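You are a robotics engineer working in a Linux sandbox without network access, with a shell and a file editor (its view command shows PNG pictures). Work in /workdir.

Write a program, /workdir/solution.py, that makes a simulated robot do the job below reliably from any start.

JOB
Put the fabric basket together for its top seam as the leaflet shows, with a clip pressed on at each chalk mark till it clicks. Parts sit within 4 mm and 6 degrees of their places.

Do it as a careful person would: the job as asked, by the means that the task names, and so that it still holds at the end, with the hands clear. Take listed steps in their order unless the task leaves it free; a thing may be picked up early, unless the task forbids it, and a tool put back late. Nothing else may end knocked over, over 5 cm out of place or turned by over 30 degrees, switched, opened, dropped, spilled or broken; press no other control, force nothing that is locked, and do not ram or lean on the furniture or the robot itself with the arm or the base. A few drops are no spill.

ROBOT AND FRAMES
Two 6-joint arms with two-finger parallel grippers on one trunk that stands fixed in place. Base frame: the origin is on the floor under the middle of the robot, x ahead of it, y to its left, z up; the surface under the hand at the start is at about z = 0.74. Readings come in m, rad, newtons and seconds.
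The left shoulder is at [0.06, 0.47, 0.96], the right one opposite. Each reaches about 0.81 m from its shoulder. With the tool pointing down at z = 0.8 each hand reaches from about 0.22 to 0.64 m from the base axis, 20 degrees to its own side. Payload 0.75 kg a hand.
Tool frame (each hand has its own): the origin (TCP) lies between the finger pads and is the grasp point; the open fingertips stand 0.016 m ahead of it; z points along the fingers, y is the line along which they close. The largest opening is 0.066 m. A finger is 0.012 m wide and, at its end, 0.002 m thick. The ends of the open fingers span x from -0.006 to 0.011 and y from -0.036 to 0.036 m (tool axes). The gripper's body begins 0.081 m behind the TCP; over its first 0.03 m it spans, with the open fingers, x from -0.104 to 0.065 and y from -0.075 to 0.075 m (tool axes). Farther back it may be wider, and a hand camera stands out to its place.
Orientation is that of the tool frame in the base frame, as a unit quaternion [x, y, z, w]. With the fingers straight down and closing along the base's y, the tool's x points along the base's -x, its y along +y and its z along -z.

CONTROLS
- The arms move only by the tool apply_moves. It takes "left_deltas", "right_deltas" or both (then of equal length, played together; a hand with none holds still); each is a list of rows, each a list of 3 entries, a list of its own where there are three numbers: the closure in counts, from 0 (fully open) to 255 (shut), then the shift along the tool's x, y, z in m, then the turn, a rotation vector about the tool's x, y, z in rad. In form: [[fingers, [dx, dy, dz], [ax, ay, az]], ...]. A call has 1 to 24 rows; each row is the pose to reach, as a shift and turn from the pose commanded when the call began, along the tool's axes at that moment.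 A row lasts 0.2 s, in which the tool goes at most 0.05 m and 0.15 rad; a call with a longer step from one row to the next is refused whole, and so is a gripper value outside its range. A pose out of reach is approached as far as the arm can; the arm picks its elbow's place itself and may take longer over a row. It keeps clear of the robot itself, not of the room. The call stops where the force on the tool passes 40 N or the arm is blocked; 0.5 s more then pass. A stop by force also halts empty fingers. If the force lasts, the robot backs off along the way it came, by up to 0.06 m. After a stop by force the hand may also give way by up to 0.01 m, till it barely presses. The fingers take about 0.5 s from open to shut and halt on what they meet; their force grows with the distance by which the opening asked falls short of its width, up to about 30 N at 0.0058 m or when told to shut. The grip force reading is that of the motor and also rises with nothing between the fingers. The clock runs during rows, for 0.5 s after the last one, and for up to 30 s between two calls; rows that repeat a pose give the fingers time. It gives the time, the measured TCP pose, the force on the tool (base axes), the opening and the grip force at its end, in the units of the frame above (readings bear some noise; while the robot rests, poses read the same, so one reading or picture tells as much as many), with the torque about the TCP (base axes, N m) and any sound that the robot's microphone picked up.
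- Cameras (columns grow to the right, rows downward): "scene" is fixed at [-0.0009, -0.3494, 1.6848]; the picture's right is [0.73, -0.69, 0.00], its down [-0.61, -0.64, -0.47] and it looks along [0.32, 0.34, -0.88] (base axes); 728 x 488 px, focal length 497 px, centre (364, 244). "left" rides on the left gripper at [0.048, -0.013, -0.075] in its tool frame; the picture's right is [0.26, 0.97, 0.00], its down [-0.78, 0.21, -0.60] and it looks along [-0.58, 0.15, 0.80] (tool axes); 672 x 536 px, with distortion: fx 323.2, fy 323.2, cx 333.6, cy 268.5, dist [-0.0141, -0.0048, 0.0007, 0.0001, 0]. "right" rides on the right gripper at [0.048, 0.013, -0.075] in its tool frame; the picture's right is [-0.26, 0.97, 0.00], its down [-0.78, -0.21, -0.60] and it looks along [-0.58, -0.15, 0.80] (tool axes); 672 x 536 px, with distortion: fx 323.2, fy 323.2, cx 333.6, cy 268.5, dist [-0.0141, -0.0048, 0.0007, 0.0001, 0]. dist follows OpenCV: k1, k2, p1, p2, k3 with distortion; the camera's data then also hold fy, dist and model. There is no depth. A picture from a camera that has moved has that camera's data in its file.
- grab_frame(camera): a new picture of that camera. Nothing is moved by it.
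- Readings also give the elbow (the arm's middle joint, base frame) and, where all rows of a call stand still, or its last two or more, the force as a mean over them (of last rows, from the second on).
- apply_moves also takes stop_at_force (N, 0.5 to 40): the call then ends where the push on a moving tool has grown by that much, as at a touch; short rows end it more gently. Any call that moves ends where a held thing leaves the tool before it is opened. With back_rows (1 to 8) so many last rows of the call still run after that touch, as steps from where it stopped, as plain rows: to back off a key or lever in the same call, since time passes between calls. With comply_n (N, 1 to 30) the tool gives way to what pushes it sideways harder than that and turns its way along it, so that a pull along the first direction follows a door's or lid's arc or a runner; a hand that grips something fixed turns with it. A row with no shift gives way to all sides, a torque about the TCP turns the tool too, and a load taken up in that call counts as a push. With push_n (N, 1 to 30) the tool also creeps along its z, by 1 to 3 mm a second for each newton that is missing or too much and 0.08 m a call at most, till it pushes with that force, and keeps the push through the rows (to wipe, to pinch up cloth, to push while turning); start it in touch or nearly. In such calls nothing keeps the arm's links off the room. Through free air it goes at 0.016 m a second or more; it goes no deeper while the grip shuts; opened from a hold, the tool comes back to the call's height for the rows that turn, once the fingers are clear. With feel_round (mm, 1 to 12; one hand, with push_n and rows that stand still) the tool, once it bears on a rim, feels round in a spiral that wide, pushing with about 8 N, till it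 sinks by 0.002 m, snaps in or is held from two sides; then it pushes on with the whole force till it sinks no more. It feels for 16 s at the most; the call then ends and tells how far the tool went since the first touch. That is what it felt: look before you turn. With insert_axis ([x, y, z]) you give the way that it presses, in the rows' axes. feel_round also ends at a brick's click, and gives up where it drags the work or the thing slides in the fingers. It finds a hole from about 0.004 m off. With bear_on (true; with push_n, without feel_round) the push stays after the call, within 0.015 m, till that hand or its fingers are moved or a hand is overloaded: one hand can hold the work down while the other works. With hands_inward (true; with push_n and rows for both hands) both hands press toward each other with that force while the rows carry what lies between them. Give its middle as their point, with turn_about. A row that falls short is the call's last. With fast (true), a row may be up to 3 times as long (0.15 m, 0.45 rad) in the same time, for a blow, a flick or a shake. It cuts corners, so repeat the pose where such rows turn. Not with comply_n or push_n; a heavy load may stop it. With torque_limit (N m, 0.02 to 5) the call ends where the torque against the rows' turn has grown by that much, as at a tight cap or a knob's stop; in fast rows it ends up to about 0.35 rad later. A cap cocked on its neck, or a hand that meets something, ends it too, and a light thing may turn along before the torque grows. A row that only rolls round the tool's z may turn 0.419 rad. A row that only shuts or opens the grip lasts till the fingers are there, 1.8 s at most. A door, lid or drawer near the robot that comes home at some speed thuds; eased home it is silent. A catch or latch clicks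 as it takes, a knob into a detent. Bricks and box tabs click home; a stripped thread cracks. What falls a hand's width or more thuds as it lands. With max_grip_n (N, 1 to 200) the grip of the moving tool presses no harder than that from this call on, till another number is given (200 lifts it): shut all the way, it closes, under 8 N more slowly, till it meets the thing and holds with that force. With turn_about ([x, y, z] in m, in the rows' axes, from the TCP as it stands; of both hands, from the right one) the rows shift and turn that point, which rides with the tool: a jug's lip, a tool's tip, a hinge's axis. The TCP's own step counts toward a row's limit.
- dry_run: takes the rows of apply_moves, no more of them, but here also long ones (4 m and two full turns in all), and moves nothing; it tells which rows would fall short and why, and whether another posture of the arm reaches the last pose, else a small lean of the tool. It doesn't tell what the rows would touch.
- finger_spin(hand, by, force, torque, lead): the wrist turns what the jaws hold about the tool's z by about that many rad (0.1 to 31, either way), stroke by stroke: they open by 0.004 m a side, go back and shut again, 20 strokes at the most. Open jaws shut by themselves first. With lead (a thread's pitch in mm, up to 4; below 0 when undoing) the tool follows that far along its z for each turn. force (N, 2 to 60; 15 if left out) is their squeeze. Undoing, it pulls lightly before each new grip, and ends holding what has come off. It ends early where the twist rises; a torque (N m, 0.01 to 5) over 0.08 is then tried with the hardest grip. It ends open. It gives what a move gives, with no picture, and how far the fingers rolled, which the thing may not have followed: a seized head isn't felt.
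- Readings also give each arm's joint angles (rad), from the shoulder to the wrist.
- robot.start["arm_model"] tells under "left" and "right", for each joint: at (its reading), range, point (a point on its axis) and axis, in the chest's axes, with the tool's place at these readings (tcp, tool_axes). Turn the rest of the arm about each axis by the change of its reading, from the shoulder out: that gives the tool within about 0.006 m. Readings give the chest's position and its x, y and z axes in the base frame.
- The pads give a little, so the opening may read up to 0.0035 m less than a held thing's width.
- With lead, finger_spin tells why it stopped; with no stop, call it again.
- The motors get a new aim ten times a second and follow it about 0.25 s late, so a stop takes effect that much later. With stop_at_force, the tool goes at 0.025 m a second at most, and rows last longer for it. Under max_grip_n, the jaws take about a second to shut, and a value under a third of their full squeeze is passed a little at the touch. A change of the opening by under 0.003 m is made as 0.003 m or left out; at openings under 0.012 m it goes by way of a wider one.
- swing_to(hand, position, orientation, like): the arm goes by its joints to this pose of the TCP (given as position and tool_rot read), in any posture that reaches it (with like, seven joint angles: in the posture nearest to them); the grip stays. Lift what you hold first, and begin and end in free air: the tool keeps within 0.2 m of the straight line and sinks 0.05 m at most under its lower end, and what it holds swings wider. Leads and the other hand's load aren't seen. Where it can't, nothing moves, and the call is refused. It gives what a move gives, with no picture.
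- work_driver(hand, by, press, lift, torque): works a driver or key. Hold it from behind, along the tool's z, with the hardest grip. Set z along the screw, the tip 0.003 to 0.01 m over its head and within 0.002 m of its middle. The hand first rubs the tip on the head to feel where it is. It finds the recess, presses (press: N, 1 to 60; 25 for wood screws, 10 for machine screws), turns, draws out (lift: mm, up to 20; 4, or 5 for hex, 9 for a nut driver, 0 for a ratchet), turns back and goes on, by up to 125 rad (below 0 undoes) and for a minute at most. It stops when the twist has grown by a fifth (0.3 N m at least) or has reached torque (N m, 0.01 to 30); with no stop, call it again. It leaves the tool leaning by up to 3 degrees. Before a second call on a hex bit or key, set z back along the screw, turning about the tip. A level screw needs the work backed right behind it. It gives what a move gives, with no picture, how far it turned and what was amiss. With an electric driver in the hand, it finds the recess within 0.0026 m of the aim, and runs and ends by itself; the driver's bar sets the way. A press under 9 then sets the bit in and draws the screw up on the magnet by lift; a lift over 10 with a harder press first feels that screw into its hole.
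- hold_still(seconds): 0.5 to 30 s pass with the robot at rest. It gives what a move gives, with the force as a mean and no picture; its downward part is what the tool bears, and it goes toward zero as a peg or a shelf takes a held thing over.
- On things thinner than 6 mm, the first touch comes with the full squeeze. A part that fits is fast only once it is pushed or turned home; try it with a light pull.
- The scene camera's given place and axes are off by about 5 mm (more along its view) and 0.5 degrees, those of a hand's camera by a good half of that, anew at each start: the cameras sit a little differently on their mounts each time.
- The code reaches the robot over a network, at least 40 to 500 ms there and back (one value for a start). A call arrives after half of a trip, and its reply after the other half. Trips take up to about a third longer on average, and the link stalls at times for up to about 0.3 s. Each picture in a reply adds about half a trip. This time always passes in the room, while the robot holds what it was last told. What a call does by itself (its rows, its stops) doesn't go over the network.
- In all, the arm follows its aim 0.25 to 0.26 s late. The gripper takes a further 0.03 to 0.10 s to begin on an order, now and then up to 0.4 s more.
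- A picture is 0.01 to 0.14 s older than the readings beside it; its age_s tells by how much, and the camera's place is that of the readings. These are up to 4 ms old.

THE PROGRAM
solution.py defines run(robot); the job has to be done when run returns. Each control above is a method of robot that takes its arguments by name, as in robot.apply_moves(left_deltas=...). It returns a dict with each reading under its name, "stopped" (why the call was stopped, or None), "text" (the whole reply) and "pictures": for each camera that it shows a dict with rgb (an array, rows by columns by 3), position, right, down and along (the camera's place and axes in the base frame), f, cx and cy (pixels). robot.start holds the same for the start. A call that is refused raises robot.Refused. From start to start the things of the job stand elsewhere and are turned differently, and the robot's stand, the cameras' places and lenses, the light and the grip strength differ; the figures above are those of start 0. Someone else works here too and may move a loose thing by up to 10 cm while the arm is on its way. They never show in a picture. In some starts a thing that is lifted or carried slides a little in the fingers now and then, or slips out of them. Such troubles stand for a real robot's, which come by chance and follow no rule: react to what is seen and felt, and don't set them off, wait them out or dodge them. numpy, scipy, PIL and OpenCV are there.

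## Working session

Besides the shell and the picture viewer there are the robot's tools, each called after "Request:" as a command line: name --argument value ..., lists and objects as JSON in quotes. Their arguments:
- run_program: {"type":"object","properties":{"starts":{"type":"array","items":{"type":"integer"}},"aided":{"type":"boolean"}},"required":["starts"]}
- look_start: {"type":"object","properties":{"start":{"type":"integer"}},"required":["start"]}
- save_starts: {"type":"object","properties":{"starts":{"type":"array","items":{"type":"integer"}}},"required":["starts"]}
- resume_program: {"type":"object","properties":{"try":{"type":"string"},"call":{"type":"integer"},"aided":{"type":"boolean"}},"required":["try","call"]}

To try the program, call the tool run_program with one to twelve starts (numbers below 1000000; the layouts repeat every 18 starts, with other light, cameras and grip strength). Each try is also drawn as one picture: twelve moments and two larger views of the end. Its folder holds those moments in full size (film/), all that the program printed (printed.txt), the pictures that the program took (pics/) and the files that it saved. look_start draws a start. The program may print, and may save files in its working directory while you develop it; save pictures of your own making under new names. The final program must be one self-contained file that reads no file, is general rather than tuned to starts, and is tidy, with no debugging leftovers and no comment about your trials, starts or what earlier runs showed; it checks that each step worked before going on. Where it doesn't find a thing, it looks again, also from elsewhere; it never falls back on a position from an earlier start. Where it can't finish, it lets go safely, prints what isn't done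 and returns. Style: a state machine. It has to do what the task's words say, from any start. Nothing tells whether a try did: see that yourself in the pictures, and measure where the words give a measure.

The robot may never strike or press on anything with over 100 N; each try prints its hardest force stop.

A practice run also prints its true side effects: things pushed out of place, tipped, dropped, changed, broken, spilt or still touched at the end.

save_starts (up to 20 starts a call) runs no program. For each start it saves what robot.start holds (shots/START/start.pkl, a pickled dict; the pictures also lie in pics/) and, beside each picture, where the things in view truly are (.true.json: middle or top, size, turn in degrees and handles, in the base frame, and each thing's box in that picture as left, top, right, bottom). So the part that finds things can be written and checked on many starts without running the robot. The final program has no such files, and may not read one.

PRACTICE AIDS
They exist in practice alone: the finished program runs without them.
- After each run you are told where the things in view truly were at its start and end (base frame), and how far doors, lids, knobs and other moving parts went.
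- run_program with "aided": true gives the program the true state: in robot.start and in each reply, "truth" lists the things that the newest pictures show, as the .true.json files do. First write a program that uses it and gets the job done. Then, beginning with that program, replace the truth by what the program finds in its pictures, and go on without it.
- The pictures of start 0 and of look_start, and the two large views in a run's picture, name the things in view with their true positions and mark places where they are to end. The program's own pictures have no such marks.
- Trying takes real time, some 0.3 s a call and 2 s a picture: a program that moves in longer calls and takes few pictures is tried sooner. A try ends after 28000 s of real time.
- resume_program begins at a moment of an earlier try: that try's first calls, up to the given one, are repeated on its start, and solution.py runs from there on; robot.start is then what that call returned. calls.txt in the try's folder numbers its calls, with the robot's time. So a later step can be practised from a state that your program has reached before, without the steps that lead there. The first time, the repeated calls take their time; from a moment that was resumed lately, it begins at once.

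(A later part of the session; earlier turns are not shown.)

View /workdir/v/a.png

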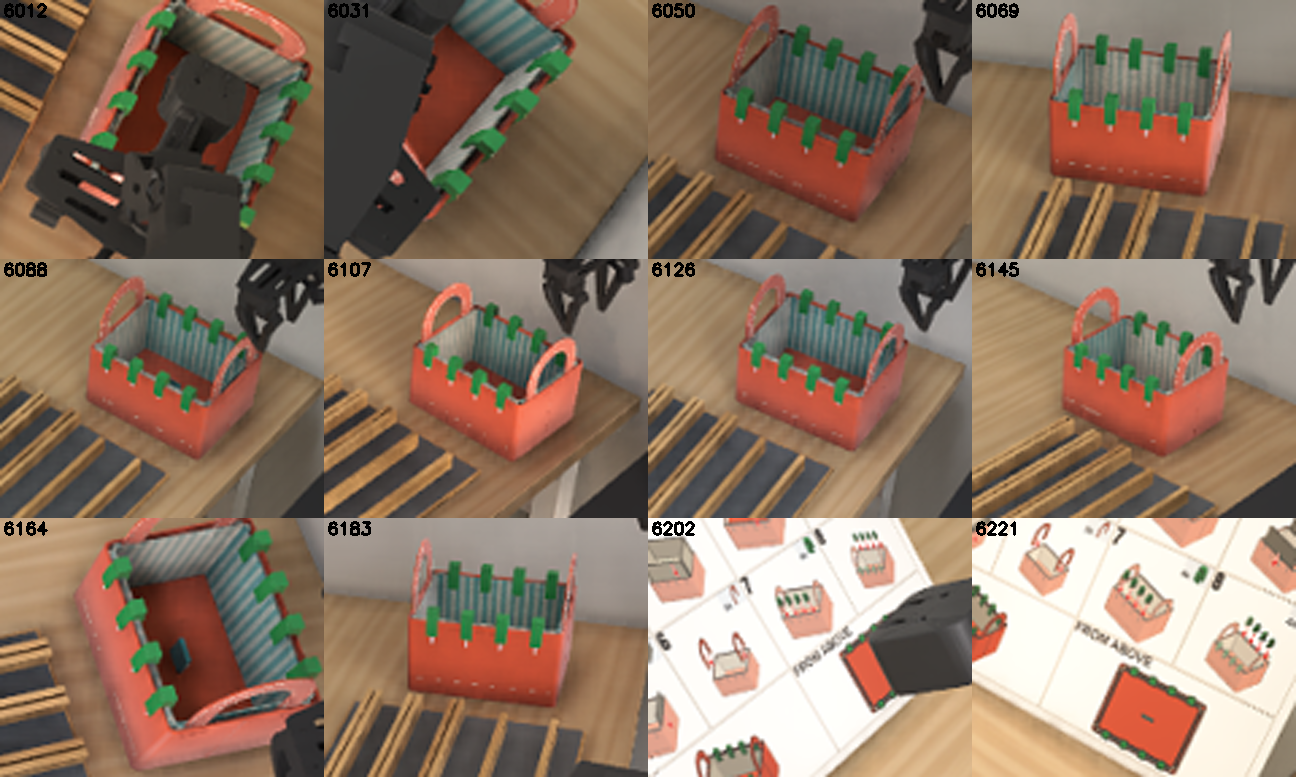

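Request:
run_program --starts '[6240,6259,6278,6297,6316,6335,6348,6367,6386,6405,6424,6443]'

```text
start 6240: the program ran to its end; ended at 1370 s after 596 calls; force stops 0; side effects: none; picture: runs/056_start6240/film.png
truly, at the start (base frame, m): basket shell middle [0.411, 0.062, 0.79], turned -94.0 degrees; striped lining middle [0.495, 0.444, 0.796], turned 87.0 degrees; base pad middle [0.325, 0.384, 0.765], turned -100.0 degrees; long stiffener middle [0.523, -0.148, 0.794], turned -90.0 degrees; short stiffener middle [0.522, -0.3, 0.777], turned -90.0 degrees; basket handle middle [0.419, -0.138, 0.8], turned -90.0 degrees; long stiffener middle [0.473, -0.148, 0.794], turned -90.0 degrees; short stiffener middle [0.472, -0.3, 0.777], turned -90.0 degrees; basket handle middle [0.419, -0.282, 0.8], turned -90.0 degrees; binding clip middle [0.443, -0.075, 0.764], turned -93.0 degrees; binding clip middle [0.359, -0.18, 0.769], turned -90.0 degrees; binding clip middle [0.359, -0.24, 0.769], turned -90.0 degrees; binding clip middle [0.386, -0.335, 0.764], turned -76.0 degrees; binding clip middle [0.222, -0.019, 0.749], turned -137.0 degrees; binding clip middle [0.283, -0.154, 0.764], turned -50.0 degrees; binding clip middle [0.325, -0.216, 0.764], turned 61.0 degrees
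truly, at the end (base frame, m): basket shell middle [0.457, -0.47, 0.79], turned 177.0 degrees; striped lining middle [0.457, -0.47, 0.792], turned -3.0 degrees; base pad middle [0.457, -0.471, 0.765], turned 177.0 degrees; long stiffener middle [0.454, -0.535, 0.79], turned 177.0 degrees; short stiffener middle [0.368, -0.465, 0.773], turned -93.0 degrees; basket handle middle [0.368, -0.466, 0.854], turned -93.0 degrees; long stiffener middle [0.461, -0.405, 0.79], turned -3.0 degrees; short stiffener middle [0.547, -0.475, 0.773], turned -93.0 degrees; basket handle middle [0.548, -0.474, 0.854], turned -93.0 degrees; binding clip middle [0.482, -0.406, 0.838], turned 176.0 degrees; binding clip middle [0.398, -0.401, 0.838], turned 177.0 degrees; binding clip middle [0.475, -0.536, 0.838], turned 176.0 degrees; binding clip middle [0.391, -0.531, 0.838], turned 176.0 degrees; binding clip middle [0.524, -0.408, 0.838], turned 177.0 degrees; binding clip middle [0.44, -0.404, 0.838], turned -3.0 degrees; binding clip middle [0.517, -0.538, 0.838], turned -3.0 degrees
Setback in lower_sheet: the handle has missed its gap

start 6259: the program ran to its end; ended at 1197 s after 619 calls; force stops 0; side effects: none; picture: runs/056_start6259/film.png
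truly, at the start (base frame, m): basket shell middle [0.445, 0.053, 0.79], turned -98.0 degrees; striped lining middle [0.557, 0.411, 0.796], turned 9.0 degrees; base pad middle [0.373, 0.385, 0.765], turned -96.0 degrees; long stiffener middle [0.573, -0.198, 0.794], turned -90.0 degrees; short stiffener middle [0.572, -0.35, 0.777], turned -90.0 degrees; basket handle middle [0.469, -0.188, 0.8], turned -90.0 degrees; long stiffener middle [0.523, -0.198, 0.794], turned -90.0 degrees; short stiffener middle [0.522, -0.35, 0.777], turned -90.0 degrees; basket handle middle [0.469, -0.332, 0.8], turned -90.0 degrees; binding clip middle [0.372, -0.136, 0.764], turned 142.0 degrees; binding clip middle [0.436, -0.202, 0.764], turned -77.0 degrees; binding clip middle [0.409, -0.29, 0.769], turned -90.0 degrees; binding clip middle [0.349, -0.443, 0.747], turned -76.0 degrees; binding clip middle [0.328, -0.127, 0.764], turned -141.0 degrees; binding clip middle [0.325, -0.242, 0.764], turned 32.0 degrees; binding clip middle [0.288, -0.312, 0.749], turned -86.0 degrees
truly, at the end (base frame, m): basket shell middle [0.519, -0.523, 0.79], turned 178.0 degrees; striped lining middle [0.519, -0.523, 0.792], turned 178.0 degrees; base pad middle [0.517, -0.522, 0.765], turned -2.0 degrees; long stiffener middle [0.516, -0.588, 0.79], turned 178.0 degrees; short stiffener middle [0.429, -0.521, 0.773], turned -92.0 degrees; basket handle middle [0.429, -0.52, 0.854], turned -92.0 degrees; long stiffener middle [0.521, -0.458, 0.79], turned -2.0 degrees; basket handle middle [0.61, -0.525, 0.854], turned -92.0 degrees; binding clip middle [0.542, -0.459, 0.838], turned 178.0 degrees; binding clip middle [0.458, -0.456, 0.838], turned -1.0 degrees; binding clip middle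 [0.538, -0.589, 0.838], turned 178.0 degrees; binding clip middle [0.454, -0.586, 0.838], turned -2.0 degrees; binding clip middle [0.584, -0.46, 0.838], turned 178.0 degrees; binding clip middle [0.5, -0.458, 0.838], turned -2.0 degrees; binding clip middle [0.58, -0.59, 0.838], turned 178.0 degrees; binding clip middle [0.496, -0.588, 0.838], turned 178.0 degrees

start 6278: the program ran to its end; ended at 1232 s after 610 calls; force stops 0; side effects: none; picture: runs/056_start6278/film.png
truly, at the start (base frame, m): basket shell middle [0.482, 0.047, 0.79], turned -90.0 degrees; striped lining middle [0.521, 0.313, 0.796], turned -92.0 degrees; base pad middle [0.371, 0.319, 0.765], turned -92.0 degrees; long stiffener middle [0.573, -0.198, 0.794], turned -90.0 degrees; short stiffener middle [0.572, -0.35, 0.777], turned -90.0 degrees; basket handle middle [0.469, -0.188, 0.8], turned -90.0 degrees; long stiffener middle [0.523, -0.198, 0.794], turned -90.0 degrees; short stiffener middle [0.522, -0.35, 0.777], turned -90.0 degrees; basket handle middle [0.469, -0.332, 0.8], turned -90.0 degrees; binding clip middle [0.392, -0.165, 0.764], turned 85.0 degrees; binding clip middle [0.409, -0.23, 0.769], turned -90.0 degrees; binding clip middle [0.409, -0.29, 0.769], turned -90.0 degrees; binding clip middle [0.492, -0.349, 0.764], turned 76.0 degrees; binding clip middle [0.349, -0.17, 0.769], turned -90.0 degrees; binding clip middle [0.325, -0.227, 0.764], turned 145.0 degrees; binding clip middle [0.292, -0.304, 0.749], turned 81.0 degrees
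truly, at the end (base frame, m): basket shell middle [0.452, -0.521, 0.79], turned -1.0 degrees; striped lining middle [0.452, -0.521, 0.792], turned -1.0 degrees; base pad middle [0.453, -0.521, 0.765], turned 179.0 degrees; long stiffener middle [0.452, -0.586, 0.79], turned 179.0 degrees; short stiffener middle [0.362, -0.518, 0.773], turned -91.0 degrees; basket handle middle [0.361, -0.518, 0.854], turned -91.0 degrees; long stiffener middle [0.453, -0.456, 0.79], turned -1.0 degrees; basket handle middle [0.543, -0.522, 0.854], turned -91.0 degrees; binding clip middle [0.474, -0.456, 0.838], turned 180.0 degrees; binding clip middle [0.39, -0.455, 0.838], turned 179.0 degrees; binding clip middle [0.472, -0.586, 0.838], turned 179.0 degrees; binding clip middle [0.388, -0.585, 0.838], turned -1.0 degrees; binding clip middle [0.516, -0.457, 0.838], turned 179.0 degrees; binding clip middle [0.432, -0.455, 0.838], turned 179.0 degrees; binding clip middle [0.514, -0.587, 0.838], turned 179.0 degrees; binding clip middle [0.43, -0.586, 0.838], turned -1.0 degrees
Setback in lower_sheet: it does not go in
Setback in lower_sheet: it does not go in

start 6297: the program ran to its end; ended at 1337 s after 673 calls; force stops 0; side effects: none; picture: runs/056_start6297/film.png
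truly, at the start (base frame, m): basket shell middle [0.437, 0.062, 0.79], turned -99.0 degrees; striped lining middle [0.485, 0.391, 0.796], turned -91.0 degrees; base pad middle [0.317, 0.343, 0.765], turned 108.0 degrees; long stiffener middle [0.523, -0.148, 0.794], turned -90.0 degrees; short stiffener middle [0.522, -0.3, 0.777], turned -90.0 degrees; basket handle middle [0.419, -0.138, 0.8], turned -90.0 degrees; long stiffener middle [0.473, -0.148, 0.794], turned -90.0 degrees; short stiffener middle [0.472, -0.3, 0.777], turned -90.0 degrees; basket handle middle [0.419, -0.282, 0.8], turned -90.0 degrees; binding clip middle [0.347, -0.031, 0.756], turned 130.0 degrees; binding clip middle [0.342, -0.139, 0.764], turned 77.0 degrees; binding clip middle [0.359, -0.24, 0.769], turned -90.0 degrees; binding clip middle [0.392, -0.294, 0.764], turned -153.0 degrees; binding clip middle [0.238, -0.062, 0.756], turned 3.0 degrees; binding clip middle [0.236, -0.134, 0.756], turned 114.0 degrees; binding clip middle [0.283, -0.183, 0.764], turned -125.0 degrees
truly, at the end (base frame, m): basket shell middle [0.453, -0.469, 0.79], turned 178.0 degrees; striped lining middle [0.453, -0.469, 0.792], turned 178.0 degrees; base pad middle [0.454, -0.468, 0.765], turned 178.0 degrees; long stiffener middle [0.451, -0.534, 0.79], turned 179.0 degrees; short stiffener middle [0.363, -0.467, 0.773], turned -92.0 degrees; basket handle middle [0.364, -0.466, 0.854], turned -92.0 degrees; long stiffener middle [0.454, -0.404, 0.79], turned -1.0 degrees; basket handle middle [0.544, -0.471, 0.854], turned -92.0 degrees; binding clip middle [0.476, -0.405, 0.838], turned 178.0 degrees; binding clip middle [0.392, -0.402, 0.838], turned 179.0 degrees; binding clip middle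 [0.472, -0.535, 0.838], turned 178.0 degrees; binding clip middle [0.388, -0.532, 0.838], turned 178.0 degrees; binding clip middle [0.518, -0.406, 0.838], turned 178.0 degrees; binding clip middle [0.434, -0.403, 0.838], turned -1.0 degrees; binding clip middle [0.514, -0.536, 0.838], turned 177.0 degrees; binding clip middle [0.43, -0.534, 0.838], turned 178.0 degrees
Setback in lower_sheet: the handle has missed its gap
Setback in lower_sheet: the handle has missed its gap

start 6316: the program ran to its end; ended at 1270 s after 641 calls; force stops 0; side effects: none; picture: runs/056_start6316/film.png
truly, at the start (base frame, m): basket shell middle [0.485, 0.013, 0.79], turned -77.0 degrees; striped lining middle [0.531, 0.32, 0.796], turned -90.0 degrees; base pad middle [0.366, 0.41, 0.765], turned -67.0 degrees; long stiffener middle [0.573, -0.198, 0.794], turned -90.0 degrees; short stiffener middle [0.572, -0.35, 0.777], turned -90.0 degrees; basket handle middle [0.469, -0.188, 0.8], turned -90.0 degrees; long stiffener middle [0.523, -0.198, 0.794], turned -90.0 degrees; short stiffener middle [0.522, -0.35, 0.777], turned -90.0 degrees; basket handle middle [0.469, -0.332, 0.8], turned -90.0 degrees; binding clip middle [0.431, -0.179, 0.764], turned 59.0 degrees; binding clip middle [0.379, -0.242, 0.764], turned 93.0 degrees; binding clip middle [0.409, -0.29, 0.769], turned -90.0 degrees; binding clip middle [0.409, -0.35, 0.769], turned -90.0 degrees; binding clip middle [0.304, -0.037, 0.749], turned -170.0 degrees; binding clip middle [0.324, -0.259, 0.764], turned 151.0 degrees; binding clip middle [0.316, -0.326, 0.764], turned 172.0 degrees
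truly, at the end (base frame, m): basket shell middle [0.445, -0.517, 0.79], turned -1.0 degrees; striped lining middle [0.445, -0.517, 0.792], turned -1.0 degrees; base pad middle [0.444, -0.515, 0.765], turned 179.0 degrees; long stiffener middle [0.444, -0.582, 0.79], turned 179.0 degrees; short stiffener middle [0.355, -0.516, 0.773], turned -91.0 degrees; basket handle middle [0.356, -0.515, 0.854], turned -91.0 degrees; long stiffener middle [0.446, -0.452, 0.79], turned -1.0 degrees; basket handle middle [0.536, -0.518, 0.854], turned -91.0 degrees; binding clip middle [0.467, -0.452, 0.838], turned -1.0 degrees; binding clip middle [0.425, -0.451, 0.838], turned 178.0 degrees; binding clip middle [0.465, -0.582, 0.838], turned 178.0 degrees; binding clip middle [0.381, -0.581, 0.838], turned -1.0 degrees; binding clip middle [0.509, -0.453, 0.838], turned 178.0 degrees; binding clip middle [0.383, -0.451, 0.838], turned -2.0 degrees; binding clip middle [0.507, -0.583, 0.838], turned -1.0 degrees; binding clip middle [0.423, -0.582, 0.838], turned -1.0 degrees

start 6335: the program ran to its end; ended at 1279 s after 640 calls; force stops 0; side effects: none; picture: runs/056_start6335/film.png
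truly, at the start (base frame, m): basket shell middle [0.485, 0.047, 0.79], turned -86.0 degrees; striped lining middle [0.562, 0.321, 0.796], turned -86.0 degrees; base pad middle [0.381, 0.315, 0.765], turned -88.0 degrees; long stiffener middle [0.573, -0.198, 0.794], turned -90.0 degrees; short stiffener middle [0.572, -0.35, 0.777], turned -90.0 degrees; basket handle middle [0.469, -0.188, 0.8], turned -90.0 degrees; long stiffener middle [0.523, -0.198, 0.794], turned -90.0 degrees; short stiffener middle [0.522, -0.35, 0.777], turned -90.0 degrees; basket handle middle [0.469, -0.332, 0.8], turned -90.0 degrees; binding clip middle [0.423, -0.09, 0.756], turned -5.0 degrees; binding clip middle [0.409, -0.23, 0.769], turned -90.0 degrees; binding clip middle [0.409, -0.29, 0.769], turned -90.0 degrees; binding clip middle [0.409, -0.35, 0.769], turned -90.0 degrees; binding clip middle [0.332, -0.121, 0.764], turned -142.0 degrees; binding clip middle [0.39, -0.161, 0.764], turned 41.0 degrees; binding clip middle [0.286, -0.263, 0.747], turned 120.0 degrees
truly, at the end (base frame, m): basket shell middle [0.446, -0.519, 0.79], turned -1.0 degrees; striped lining middle [0.446, -0.519, 0.792], turned -1.0 degrees; base pad middle [0.446, -0.518, 0.765], turned -1.0 degrees; long stiffener middle [0.443, -0.584, 0.79], turned 179.0 degrees; basket handle middle [0.356, -0.517, 0.854], turned -92.0 degrees; long stiffener middle [0.447, -0.454, 0.79], turned -1.0 degrees; basket handle middle [0.537, -0.52, 0.854], turned -92.0 degrees; binding clip middle [0.51, -0.455, 0.838], turned -1.0 degrees; binding clip middle [0.507, -0.586, 0.838], turned 178.0 degrees; binding clip middle [0.465, -0.584, 0.838], turned -1.0 degrees; binding clip middle [0.468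, -0.454, 0.838], turned 179.0 degrees; binding clip middle [0.426, -0.453, 0.838], turned -1.0 degrees; binding clip middle [0.384, -0.452, 0.838], turned 179.0 degrees; binding clip middle [0.423, -0.583, 0.838], turned -1.0 degrees; basket parts board middle [0.457, 0.318, 0.744], turned -88.0 degrees; basket parts board middle [0.453, -0.261, 0.756], turned -90.0 degrees
Setback in put_insert: the part does not hang in the hand as it should
Setback in put_insert: the part does not hang in the hand as it should
Setback in recover: stopped in row 14 (left hand): the held thing left the tool; the commanded pose is now the measured one
Setback in lower_sheet: the long stiffener has missed its gap
Setback in take_clip: there is no clip at this spot
Setback in take_clip: there is no room to take this clip

start 6348: the program ran to its end; ended at 1213 s after 606 calls; force stops 0; side effects: none; picture: runs/056_start6348/film.png
truly, at the start (base frame, m): basket shell middle [0.411, 0.062, 0.79], turned -94.0 degrees; striped lining middle [0.495, 0.444, 0.796], turned 87.0 degrees; base pad middle [0.325, 0.384, 0.765], turned -100.0 degrees; long stiffener middle [0.523, -0.148, 0.794], turned -90.0 degrees; short stiffener middle [0.522, -0.3, 0.777], turned -90.0 degrees; basket handle middle [0.419, -0.138, 0.8], turned -90.0 degrees; long stiffener middle [0.473, -0.148, 0.794], turned -90.0 degrees; short stiffener middle [0.472, -0.3, 0.777], turned -90.0 degrees; basket handle middle [0.419, -0.282, 0.8], turned -90.0 degrees; binding clip middle [0.443, -0.075, 0.764], turned -93.0 degrees; binding clip middle [0.359, -0.18, 0.769], turned -90.0 degrees; binding clip middle [0.359, -0.24, 0.769], turned -90.0 degrees; binding clip middle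 [0.386, -0.335, 0.764], turned -76.0 degrees; binding clip middle [0.222, -0.019, 0.749], turned -137.0 degrees; binding clip middle [0.283, -0.154, 0.764], turned -50.0 degrees; binding clip middle [0.325, -0.216, 0.764], turned 61.0 degrees
truly, at the end (base frame, m): basket shell middle [0.456, -0.471, 0.79], turned 177.0 degrees; striped lining middle [0.456, -0.471, 0.792], turned 177.0 degrees; base pad middle [0.456, -0.471, 0.765], turned 177.0 degrees; long stiffener middle [0.453, -0.536, 0.79], turned 177.0 degrees; short stiffener middle [0.366, -0.466, 0.773], turned -93.0 degrees; basket handle middle [0.366, -0.466, 0.854], turned -93.0 degrees; long stiffener middle [0.459, -0.406, 0.79], turned -3.0 degrees; basket handle middle [0.545, -0.475, 0.854], turned -93.0 degrees; binding clip middle [0.48, -0.407, 0.838], turned 177.0 degrees; binding clip middle [0.396, -0.403, 0.838], turned -3.0 degrees; binding clip middle [0.474, -0.537, 0.838], turned 177.0 degrees; binding clip middle [0.39, -0.533, 0.838], turned 177.0 degrees; binding clip middle [0.522, -0.409, 0.838], turned 176.0 degrees; binding clip middle [0.438, -0.405, 0.838], turned 177.0 degrees; binding clip middle [0.516, -0.539, 0.838], turned -3.0 degrees; binding clip middle [0.432, -0.535, 0.838], turned -3.0 degrees

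start 6367: the program ran to its end; ended at 379 s after 158 calls; force stops 0; side effects: none; picture: runs/056_start6367/film.png
truly, at the start (base frame, m): basket shell middle [0.445, 0.053, 0.79], turned -98.0 degrees; striped lining middle [0.557, 0.411, 0.796], turned 9.0 degrees; base pad middle [0.373, 0.385, 0.765], turned -96.0 degrees; long stiffener middle [0.573, -0.198, 0.794], turned -90.0 degrees; short stiffener middle [0.572, -0.35, 0.777], turned -90.0 degrees; basket handle middle [0.469, -0.188, 0.8], turned -90.0 degrees; long stiffener middle [0.523, -0.198, 0.794], turned -90.0 degrees; short stiffener middle [0.522, -0.35, 0.777], turned -90.0 degrees; basket handle middle [0.469, -0.332, 0.8], turned -90.0 degrees; binding clip middle [0.372, -0.136, 0.764], turned 142.0 degrees; binding clip middle [0.436, -0.202, 0.764], turned -77.0 degrees; binding clip middle [0.409, -0.29, 0.769], turned -90.0 degrees; binding clip middle [0.349, -0.443, 0.747], turned -76.0 degrees; binding clip middle [0.328, -0.127, 0.764], turned -141.0 degrees; binding clip middle [0.325, -0.242, 0.764], turned 32.0 degrees; binding clip middle [0.288, -0.312, 0.749], turned -86.0 degrees
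truly, at the end (base frame, m): basket shell middle [0.448, 0.053, 0.79], turned -99.0 degrees; striped lining middle [0.448, 0.054, 0.846], turned -99.0 degrees; base pad middle [0.373, 0.385, 0.765], turned -96.0 degrees; long stiffener middle [0.573, -0.198, 0.794], turned -90.0 degrees; short stiffener middle [0.572, -0.35, 0.777], turned -90.0 degrees; basket handle middle [0.469, -0.188, 0.8], turned -90.0 degrees; long stiffener middle [0.523, -0.198, 0.794], turned -90.0 degrees; short stiffener middle [0.522, -0.35, 0.777], turned -90.0 degrees; basket handle middle [0.469, -0.332, 0.8], turned -90.0 degrees; binding clip middle [0.372, -0.136, 0.764], turned 142.0 degrees; binding clip middle [0.436, -0.202, 0.764], turned -77.0 degrees; binding clip middle [0.409, -0.29, 0.769], turned -90.0 degrees; binding clip middle [0.349, -0.443, 0.747], turned -76.0 degrees; binding clip middle [0.328, -0.127, 0.764], turned -141.0 degrees; binding clip middle [0.325, -0.242, 0.764], turned 32.0 degrees; binding clip middle [0.288, -0.312, 0.749], turned -86.0 degrees
Setback in lower_lining: it does not go in
Setback in check_insert: the lining sat too high
Setback in check_insert: the shell is not found
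Setback in check_insert: the lining sat too high
Setback in check_insert: the lining sat too high
Setback in check_insert: the lining sat too high
Setback in check_insert: the lining sat too high
Setback in check_insert: the lining sat too high
Setback in check_insert: the shell is not found
Not done: lining, pad, long stiffener, long stiffener, short stiffener, short stiffener, handle, handle, clip, clip, clip, clip, clip, clip, clip, clip

start 6386: the program ran to its end; ended at 1400 s after 598 calls; force stops 0; side effects: none; picture: runs/056_start6386/film.png
truly, at the start (base frame, m): basket shell middle [0.482, 0.048, 0.79], turned -90.0 degrees; striped lining middle [0.521, 0.313, 0.796], turned -92.0 degrees; base pad middle [0.371, 0.319, 0.765], turned -92.0 degrees; long stiffener middle [0.573, -0.198, 0.794], turned -90.0 degrees; short stiffener middle [0.572, -0.35, 0.777], turned -90.0 degrees; basket handle middle [0.469, -0.188, 0.8], turned -90.0 degrees; long stiffener middle [0.523, -0.198, 0.794], turned -90.0 degrees; short stiffener middle [0.522, -0.35, 0.777], turned -90.0 degrees; basket handle middle [0.469, -0.332, 0.8], turned -90.0 degrees; binding clip middle [0.392, -0.165, 0.764], turned 85.0 degrees; binding clip middle [0.409, -0.23, 0.769], turned -90.0 degrees; binding clip middle [0.409, -0.29, 0.769], turned -90.0 degrees; binding clip middle [0.492, -0.349, 0.764], turned 76.0 degrees; binding clip middle [0.349, -0.17, 0.769], turned -90.0 degrees; binding clip middle [0.325, -0.227, 0.764], turned 145.0 degrees; binding clip middle [0.293, -0.303, 0.749], turned 81.0 degrees
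truly, at the end (base frame, m): basket shell middle [0.455, -0.529, 0.79], turned 0.0 degrees; striped lining middle [0.455, -0.529, 0.792], turned 0.0 degrees; base pad middle [0.457, -0.528, 0.765], turned -180.0 degrees; long stiffener middle [0.456, -0.594, 0.79], turned 180.0 degrees; short stiffener middle [0.365, -0.529, 0.773], turned -90.0 degrees; basket handle middle [0.366, -0.529, 0.854], turned -90.0 degrees; long stiffener middle [0.456, -0.464, 0.79], turned 0.0 degrees; short stiffener middle [0.545, -0.528, 0.773], turned -90.0 degrees; basket handle middle [0.545, -0.528, 0.854], turned -91.0 degrees; binding clip middle [0.476, -0.464, 0.838], turned 0.0 degrees; binding clip middle [0.392, -0.464, 0.838], turned 180.0 degrees; binding clip middle [0.476, -0.595, 0.838], turned 0.0 degrees; binding clip middle [0.392, -0.595, 0.838], turned 180.0 degrees; binding clip middle [0.518, -0.464, 0.838], turned 180.0 degrees; binding clip middle [0.434, -0.464, 0.838], turned 0.0 degrees; binding clip middle [0.518, -0.595, 0.838], turned 0.0 degrees
Setback in put_insert: the shell is not where it was

start 6405: the program ran to its end; ended at 1288 s after 622 calls; force stops 0; side effects: none; picture: runs/056_start6405/film.png
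truly, at the start (base frame, m): basket shell middle [0.437, 0.062, 0.79], turned -99.0 degrees; striped lining middle [0.485, 0.391, 0.796], turned -91.0 degrees; base pad middle [0.317, 0.342, 0.765], turned 108.0 degrees; long stiffener middle [0.523, -0.148, 0.794], turned -90.0 degrees; short stiffener middle [0.522, -0.3, 0.777], turned -90.0 degrees; basket handle middle [0.419, -0.138, 0.8], turned -90.0 degrees; long stiffener middle [0.473, -0.148, 0.794], turned -90.0 degrees; short stiffener middle [0.472, -0.3, 0.777], turned -90.0 degrees; basket handle middle [0.419, -0.282, 0.8], turned -90.0 degrees; binding clip middle [0.347, -0.031, 0.756], turned 130.0 degrees; binding clip middle [0.342, -0.139, 0.764], turned 77.0 degrees; binding clip middle [0.359, -0.24, 0.769], turned -90.0 degrees; binding clip middle [0.392, -0.294, 0.764], turned -153.0 degrees; binding clip middle [0.238, -0.062, 0.756], turned 3.0 degrees; binding clip middle [0.236, -0.134, 0.756], turned 114.0 degrees; binding clip middle [0.283, -0.183, 0.764], turned -125.0 degrees
truly, at the end (base frame, m): basket shell middle [0.448, -0.468, 0.79], turned 178.0 degrees; striped lining middle [0.449, -0.468, 0.792], turned -2.0 degrees; base pad middle [0.449, -0.468, 0.765], turned 178.0 degrees; long stiffener middle [0.446, -0.533, 0.79], turned 178.0 degrees; short stiffener middle [0.358, -0.466, 0.773], turned -92.0 degrees; basket handle middle [0.359, -0.466, 0.854], turned -91.0 degrees; long stiffener middle [0.451, -0.403, 0.79], turned -2.0 degrees; basket handle middle [0.539, -0.471, 0.854], turned -92.0 degrees; binding clip middle [0.471, -0.404, 0.838], turned 178.0 degrees; binding clip middle [0.387, -0.401, 0.838], turned 178.0 degrees; binding clip middle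 [0.467, -0.534, 0.838], turned 178.0 degrees; binding clip middle [0.383, -0.531, 0.838], turned 178.0 degrees; binding clip middle [0.513, -0.405, 0.838], turned 178.0 degrees; binding clip middle [0.429, -0.403, 0.838], turned -2.0 degrees; binding clip middle [0.509, -0.535, 0.838], turned 178.0 degrees; binding clip middle [0.425, -0.533, 0.838], turned 178.0 degrees

start 6424: the program ran to its end; ended at 1234 s after 649 calls; force stops 0; side effects: none; picture: runs/056_start6424/film.png
truly, at the start (base frame, m): basket shell middle [0.485, 0.013, 0.79], turned -77.0 degrees; striped lining middle [0.531, 0.32, 0.796], turned -90.0 degrees; base pad middle [0.366, 0.41, 0.765], turned -67.0 degrees; long stiffener middle [0.573, -0.198, 0.794], turned -90.0 degrees; short stiffener middle [0.572, -0.35, 0.777], turned -90.0 degrees; basket handle middle [0.469, -0.188, 0.8], turned -90.0 degrees; long stiffener middle [0.523, -0.198, 0.794], turned -90.0 degrees; short stiffener middle [0.522, -0.35, 0.777], turned -90.0 degrees; basket handle middle [0.469, -0.332, 0.8], turned -90.0 degrees; binding clip middle [0.431, -0.179, 0.764], turned 59.0 degrees; binding clip middle [0.379, -0.242, 0.764], turned 93.0 degrees; binding clip middle [0.409, -0.29, 0.769], turned -90.0 degrees; binding clip middle [0.409, -0.35, 0.769], turned -90.0 degrees; binding clip middle [0.304, -0.037, 0.749], turned -170.0 degrees; binding clip middle [0.324, -0.259, 0.764], turned 151.0 degrees; binding clip middle [0.316, -0.326, 0.764], turned 172.0 degrees
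truly, at the end (base frame, m): basket shell middle [0.449, -0.515, 0.79], turned -2.0 degrees; striped lining middle [0.449, -0.515, 0.792], turned 179.0 degrees; base pad middle [0.448, -0.514, 0.765], turned 179.0 degrees; long stiffener middle [0.447, -0.58, 0.79], turned 178.0 degrees; short stiffener middle [0.359, -0.513, 0.773], turned -91.0 degrees; basket handle middle [0.358, -0.512, 0.854], turned -91.0 degrees; long stiffener middle [0.45, -0.45, 0.79], turned -1.0 degrees; basket handle middle [0.538, -0.516, 0.854], turned -92.0 degrees; binding clip middle [0.471, -0.45, 0.838], turned -1.0 degrees; binding clip middle [0.387, -0.448, 0.838], turned 178.0 degrees; binding clip middle [0.468, -0.581, 0.838], turned 178.0 degrees; binding clip middle [0.384, -0.578, 0.838], turned -2.0 degrees; binding clip middle [0.513, -0.452, 0.838], turned 178.0 degrees; binding clip middle [0.429, -0.449, 0.838], turned 179.0 degrees; binding clip middle [0.51, -0.582, 0.838], turned 178.0 degrees; basket parts board middle [0.457, 0.32, 0.744], turned -90.0 degrees

start 6443: the program ran to its end; ended at 531 s after 232 calls; force stops 0; side effects: none; picture: runs/056_start6443/film.png
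truly, at the start (base frame, m): basket shell middle [0.485, 0.048, 0.79], turned -86.0 degrees; striped lining middle [0.562, 0.321, 0.796], turned -86.0 degrees; base pad middle [0.381, 0.315, 0.765], turned -88.0 degrees; long stiffener middle [0.573, -0.198, 0.794], turned -90.0 degrees; short stiffener middle [0.572, -0.35, 0.777], turned -90.0 degrees; basket handle middle [0.469, -0.188, 0.8], turned -90.0 degrees; long stiffener middle [0.523, -0.198, 0.794], turned -90.0 degrees; short stiffener middle [0.522, -0.35, 0.777], turned -90.0 degrees; basket handle middle [0.469, -0.332, 0.8], turned -90.0 degrees; binding clip middle [0.423, -0.09, 0.756], turned -5.0 degrees; binding clip middle [0.409, -0.23, 0.769], turned -90.0 degrees; binding clip middle [0.409, -0.29, 0.769], turned -90.0 degrees; binding clip middle [0.409, -0.35, 0.769], turned -90.0 degrees; binding clip middle [0.332, -0.121, 0.764], turned -142.0 degrees; binding clip middle [0.39, -0.161, 0.764], turned 41.0 degrees; binding clip middle [0.286, -0.263, 0.747], turned 120.0 degrees
truly, at the end (base frame, m): basket shell middle [0.485, 0.048, 0.79], turned -86.0 degrees; striped lining middle [0.562, 0.321, 0.796], turned -86.0 degrees; base pad middle [0.381, 0.315, 0.765], turned -88.0 degrees; long stiffener middle [0.573, -0.198, 0.794], turned -90.0 degrees; short stiffener middle [0.572, -0.35, 0.777], turned -90.0 degrees; basket handle middle [0.469, -0.188, 0.8], turned -90.0 degrees; long stiffener middle [0.523, -0.198, 0.794], turned -90.0 degrees; short stiffener middle [0.522, -0.35, 0.777], turned -90.0 degrees; basket handle middle [0.469, -0.332, 0.8], turned -90.0 degrees; binding clip middle [0.423, -0.09, 0.756], turned -5.0 degrees; binding clip middle [0.409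, -0.23, 0.769], turned -90.0 degrees; binding clip middle [0.409, -0.29, 0.769], turned -90.0 degrees; binding clip middle [0.409, -0.35, 0.769], turned -90.0 degrees; binding clip middle [0.332, -0.121, 0.764], turned -142.0 degrees; binding clip middle [0.39, -0.161, 0.764], turned 41.0 degrees; binding clip middle [0.286, -0.263, 0.747], turned 120.0 degrees
Setback in survey: the shell is not found
Setback in survey: the shell is not found
Setback in survey: the shell is not found
Setback in survey: the shell is not found
Setback in survey: the shell is not found
Setback in survey: the shell is not found
Setback in survey: the shell is not found
Setback in survey: the shell is not found
Setback in survey: the shell is not found
Not done: lining, pad, long stiffener, long stiffener, short stiffener, short stiffener, handle, handle, clip, clip, clip, clip, clip, clip, clip, clip
```

View /workdir/runs/056_start6367/film.png

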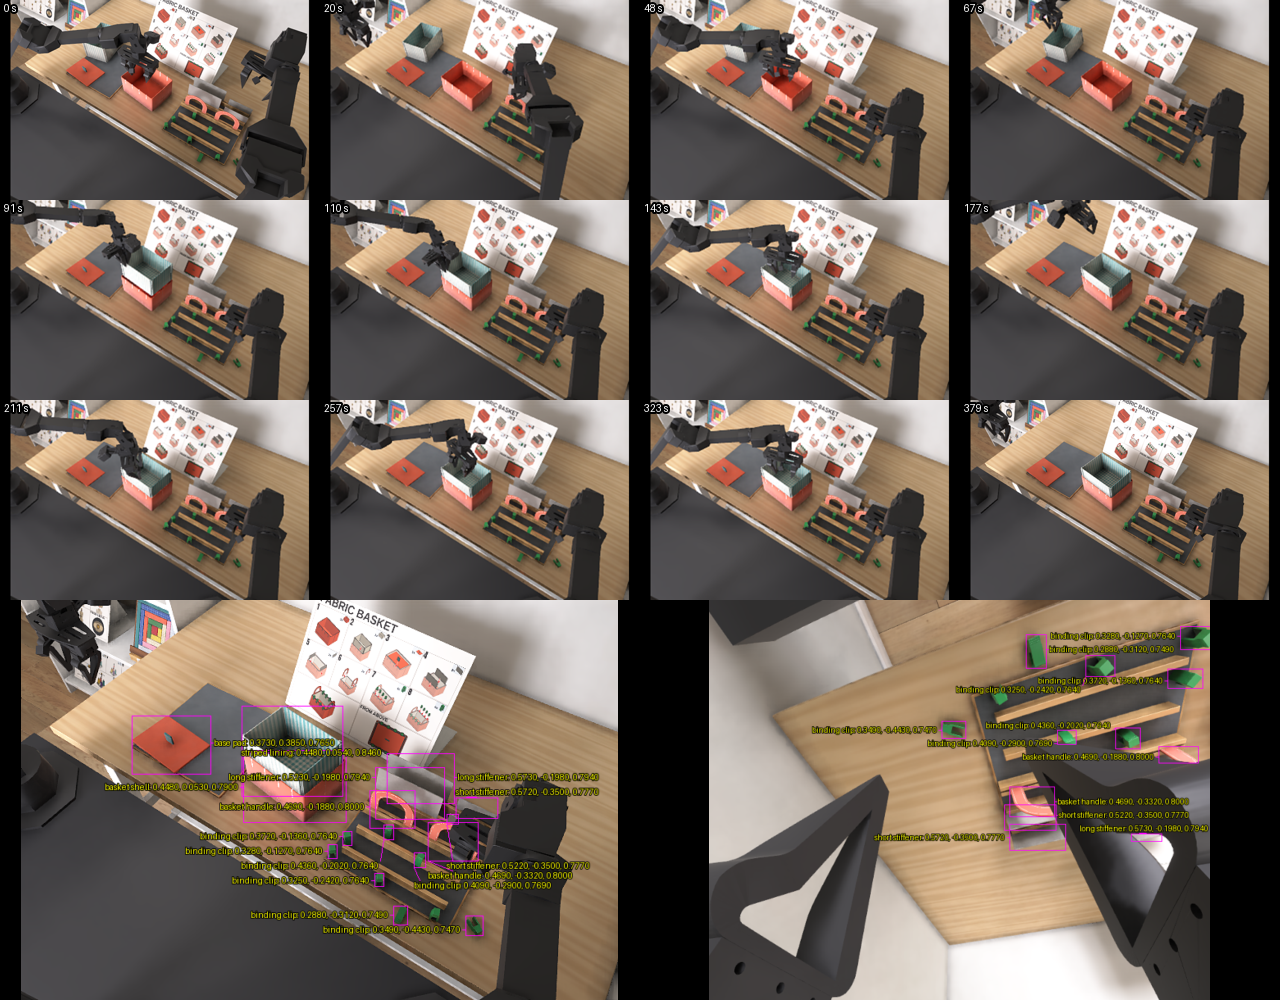

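```bash
cd /workdir && ls runs/056_start6443/pics/*.png | head -24 | xargs -n1 basename | tr '\n' ' '; python3 dev/mont.py -c 4 -s 0.45 $(ls runs/056_start6443/pics/*.png | head -16)
```

```text
000_left.png 000_right.png 000_scene.png 004_right.png 006_right.png 009_right.png 013_right.png 016_right.png 018_right.png 021_right.png 024_right.png 026_right.png 029_right.png 031_right.png 034_right.png 036_right.png 040_right.png 043_right.png 046_right.png 049_right.png 051_right.png 054_right.png 057_right.png 059_right.png 
```

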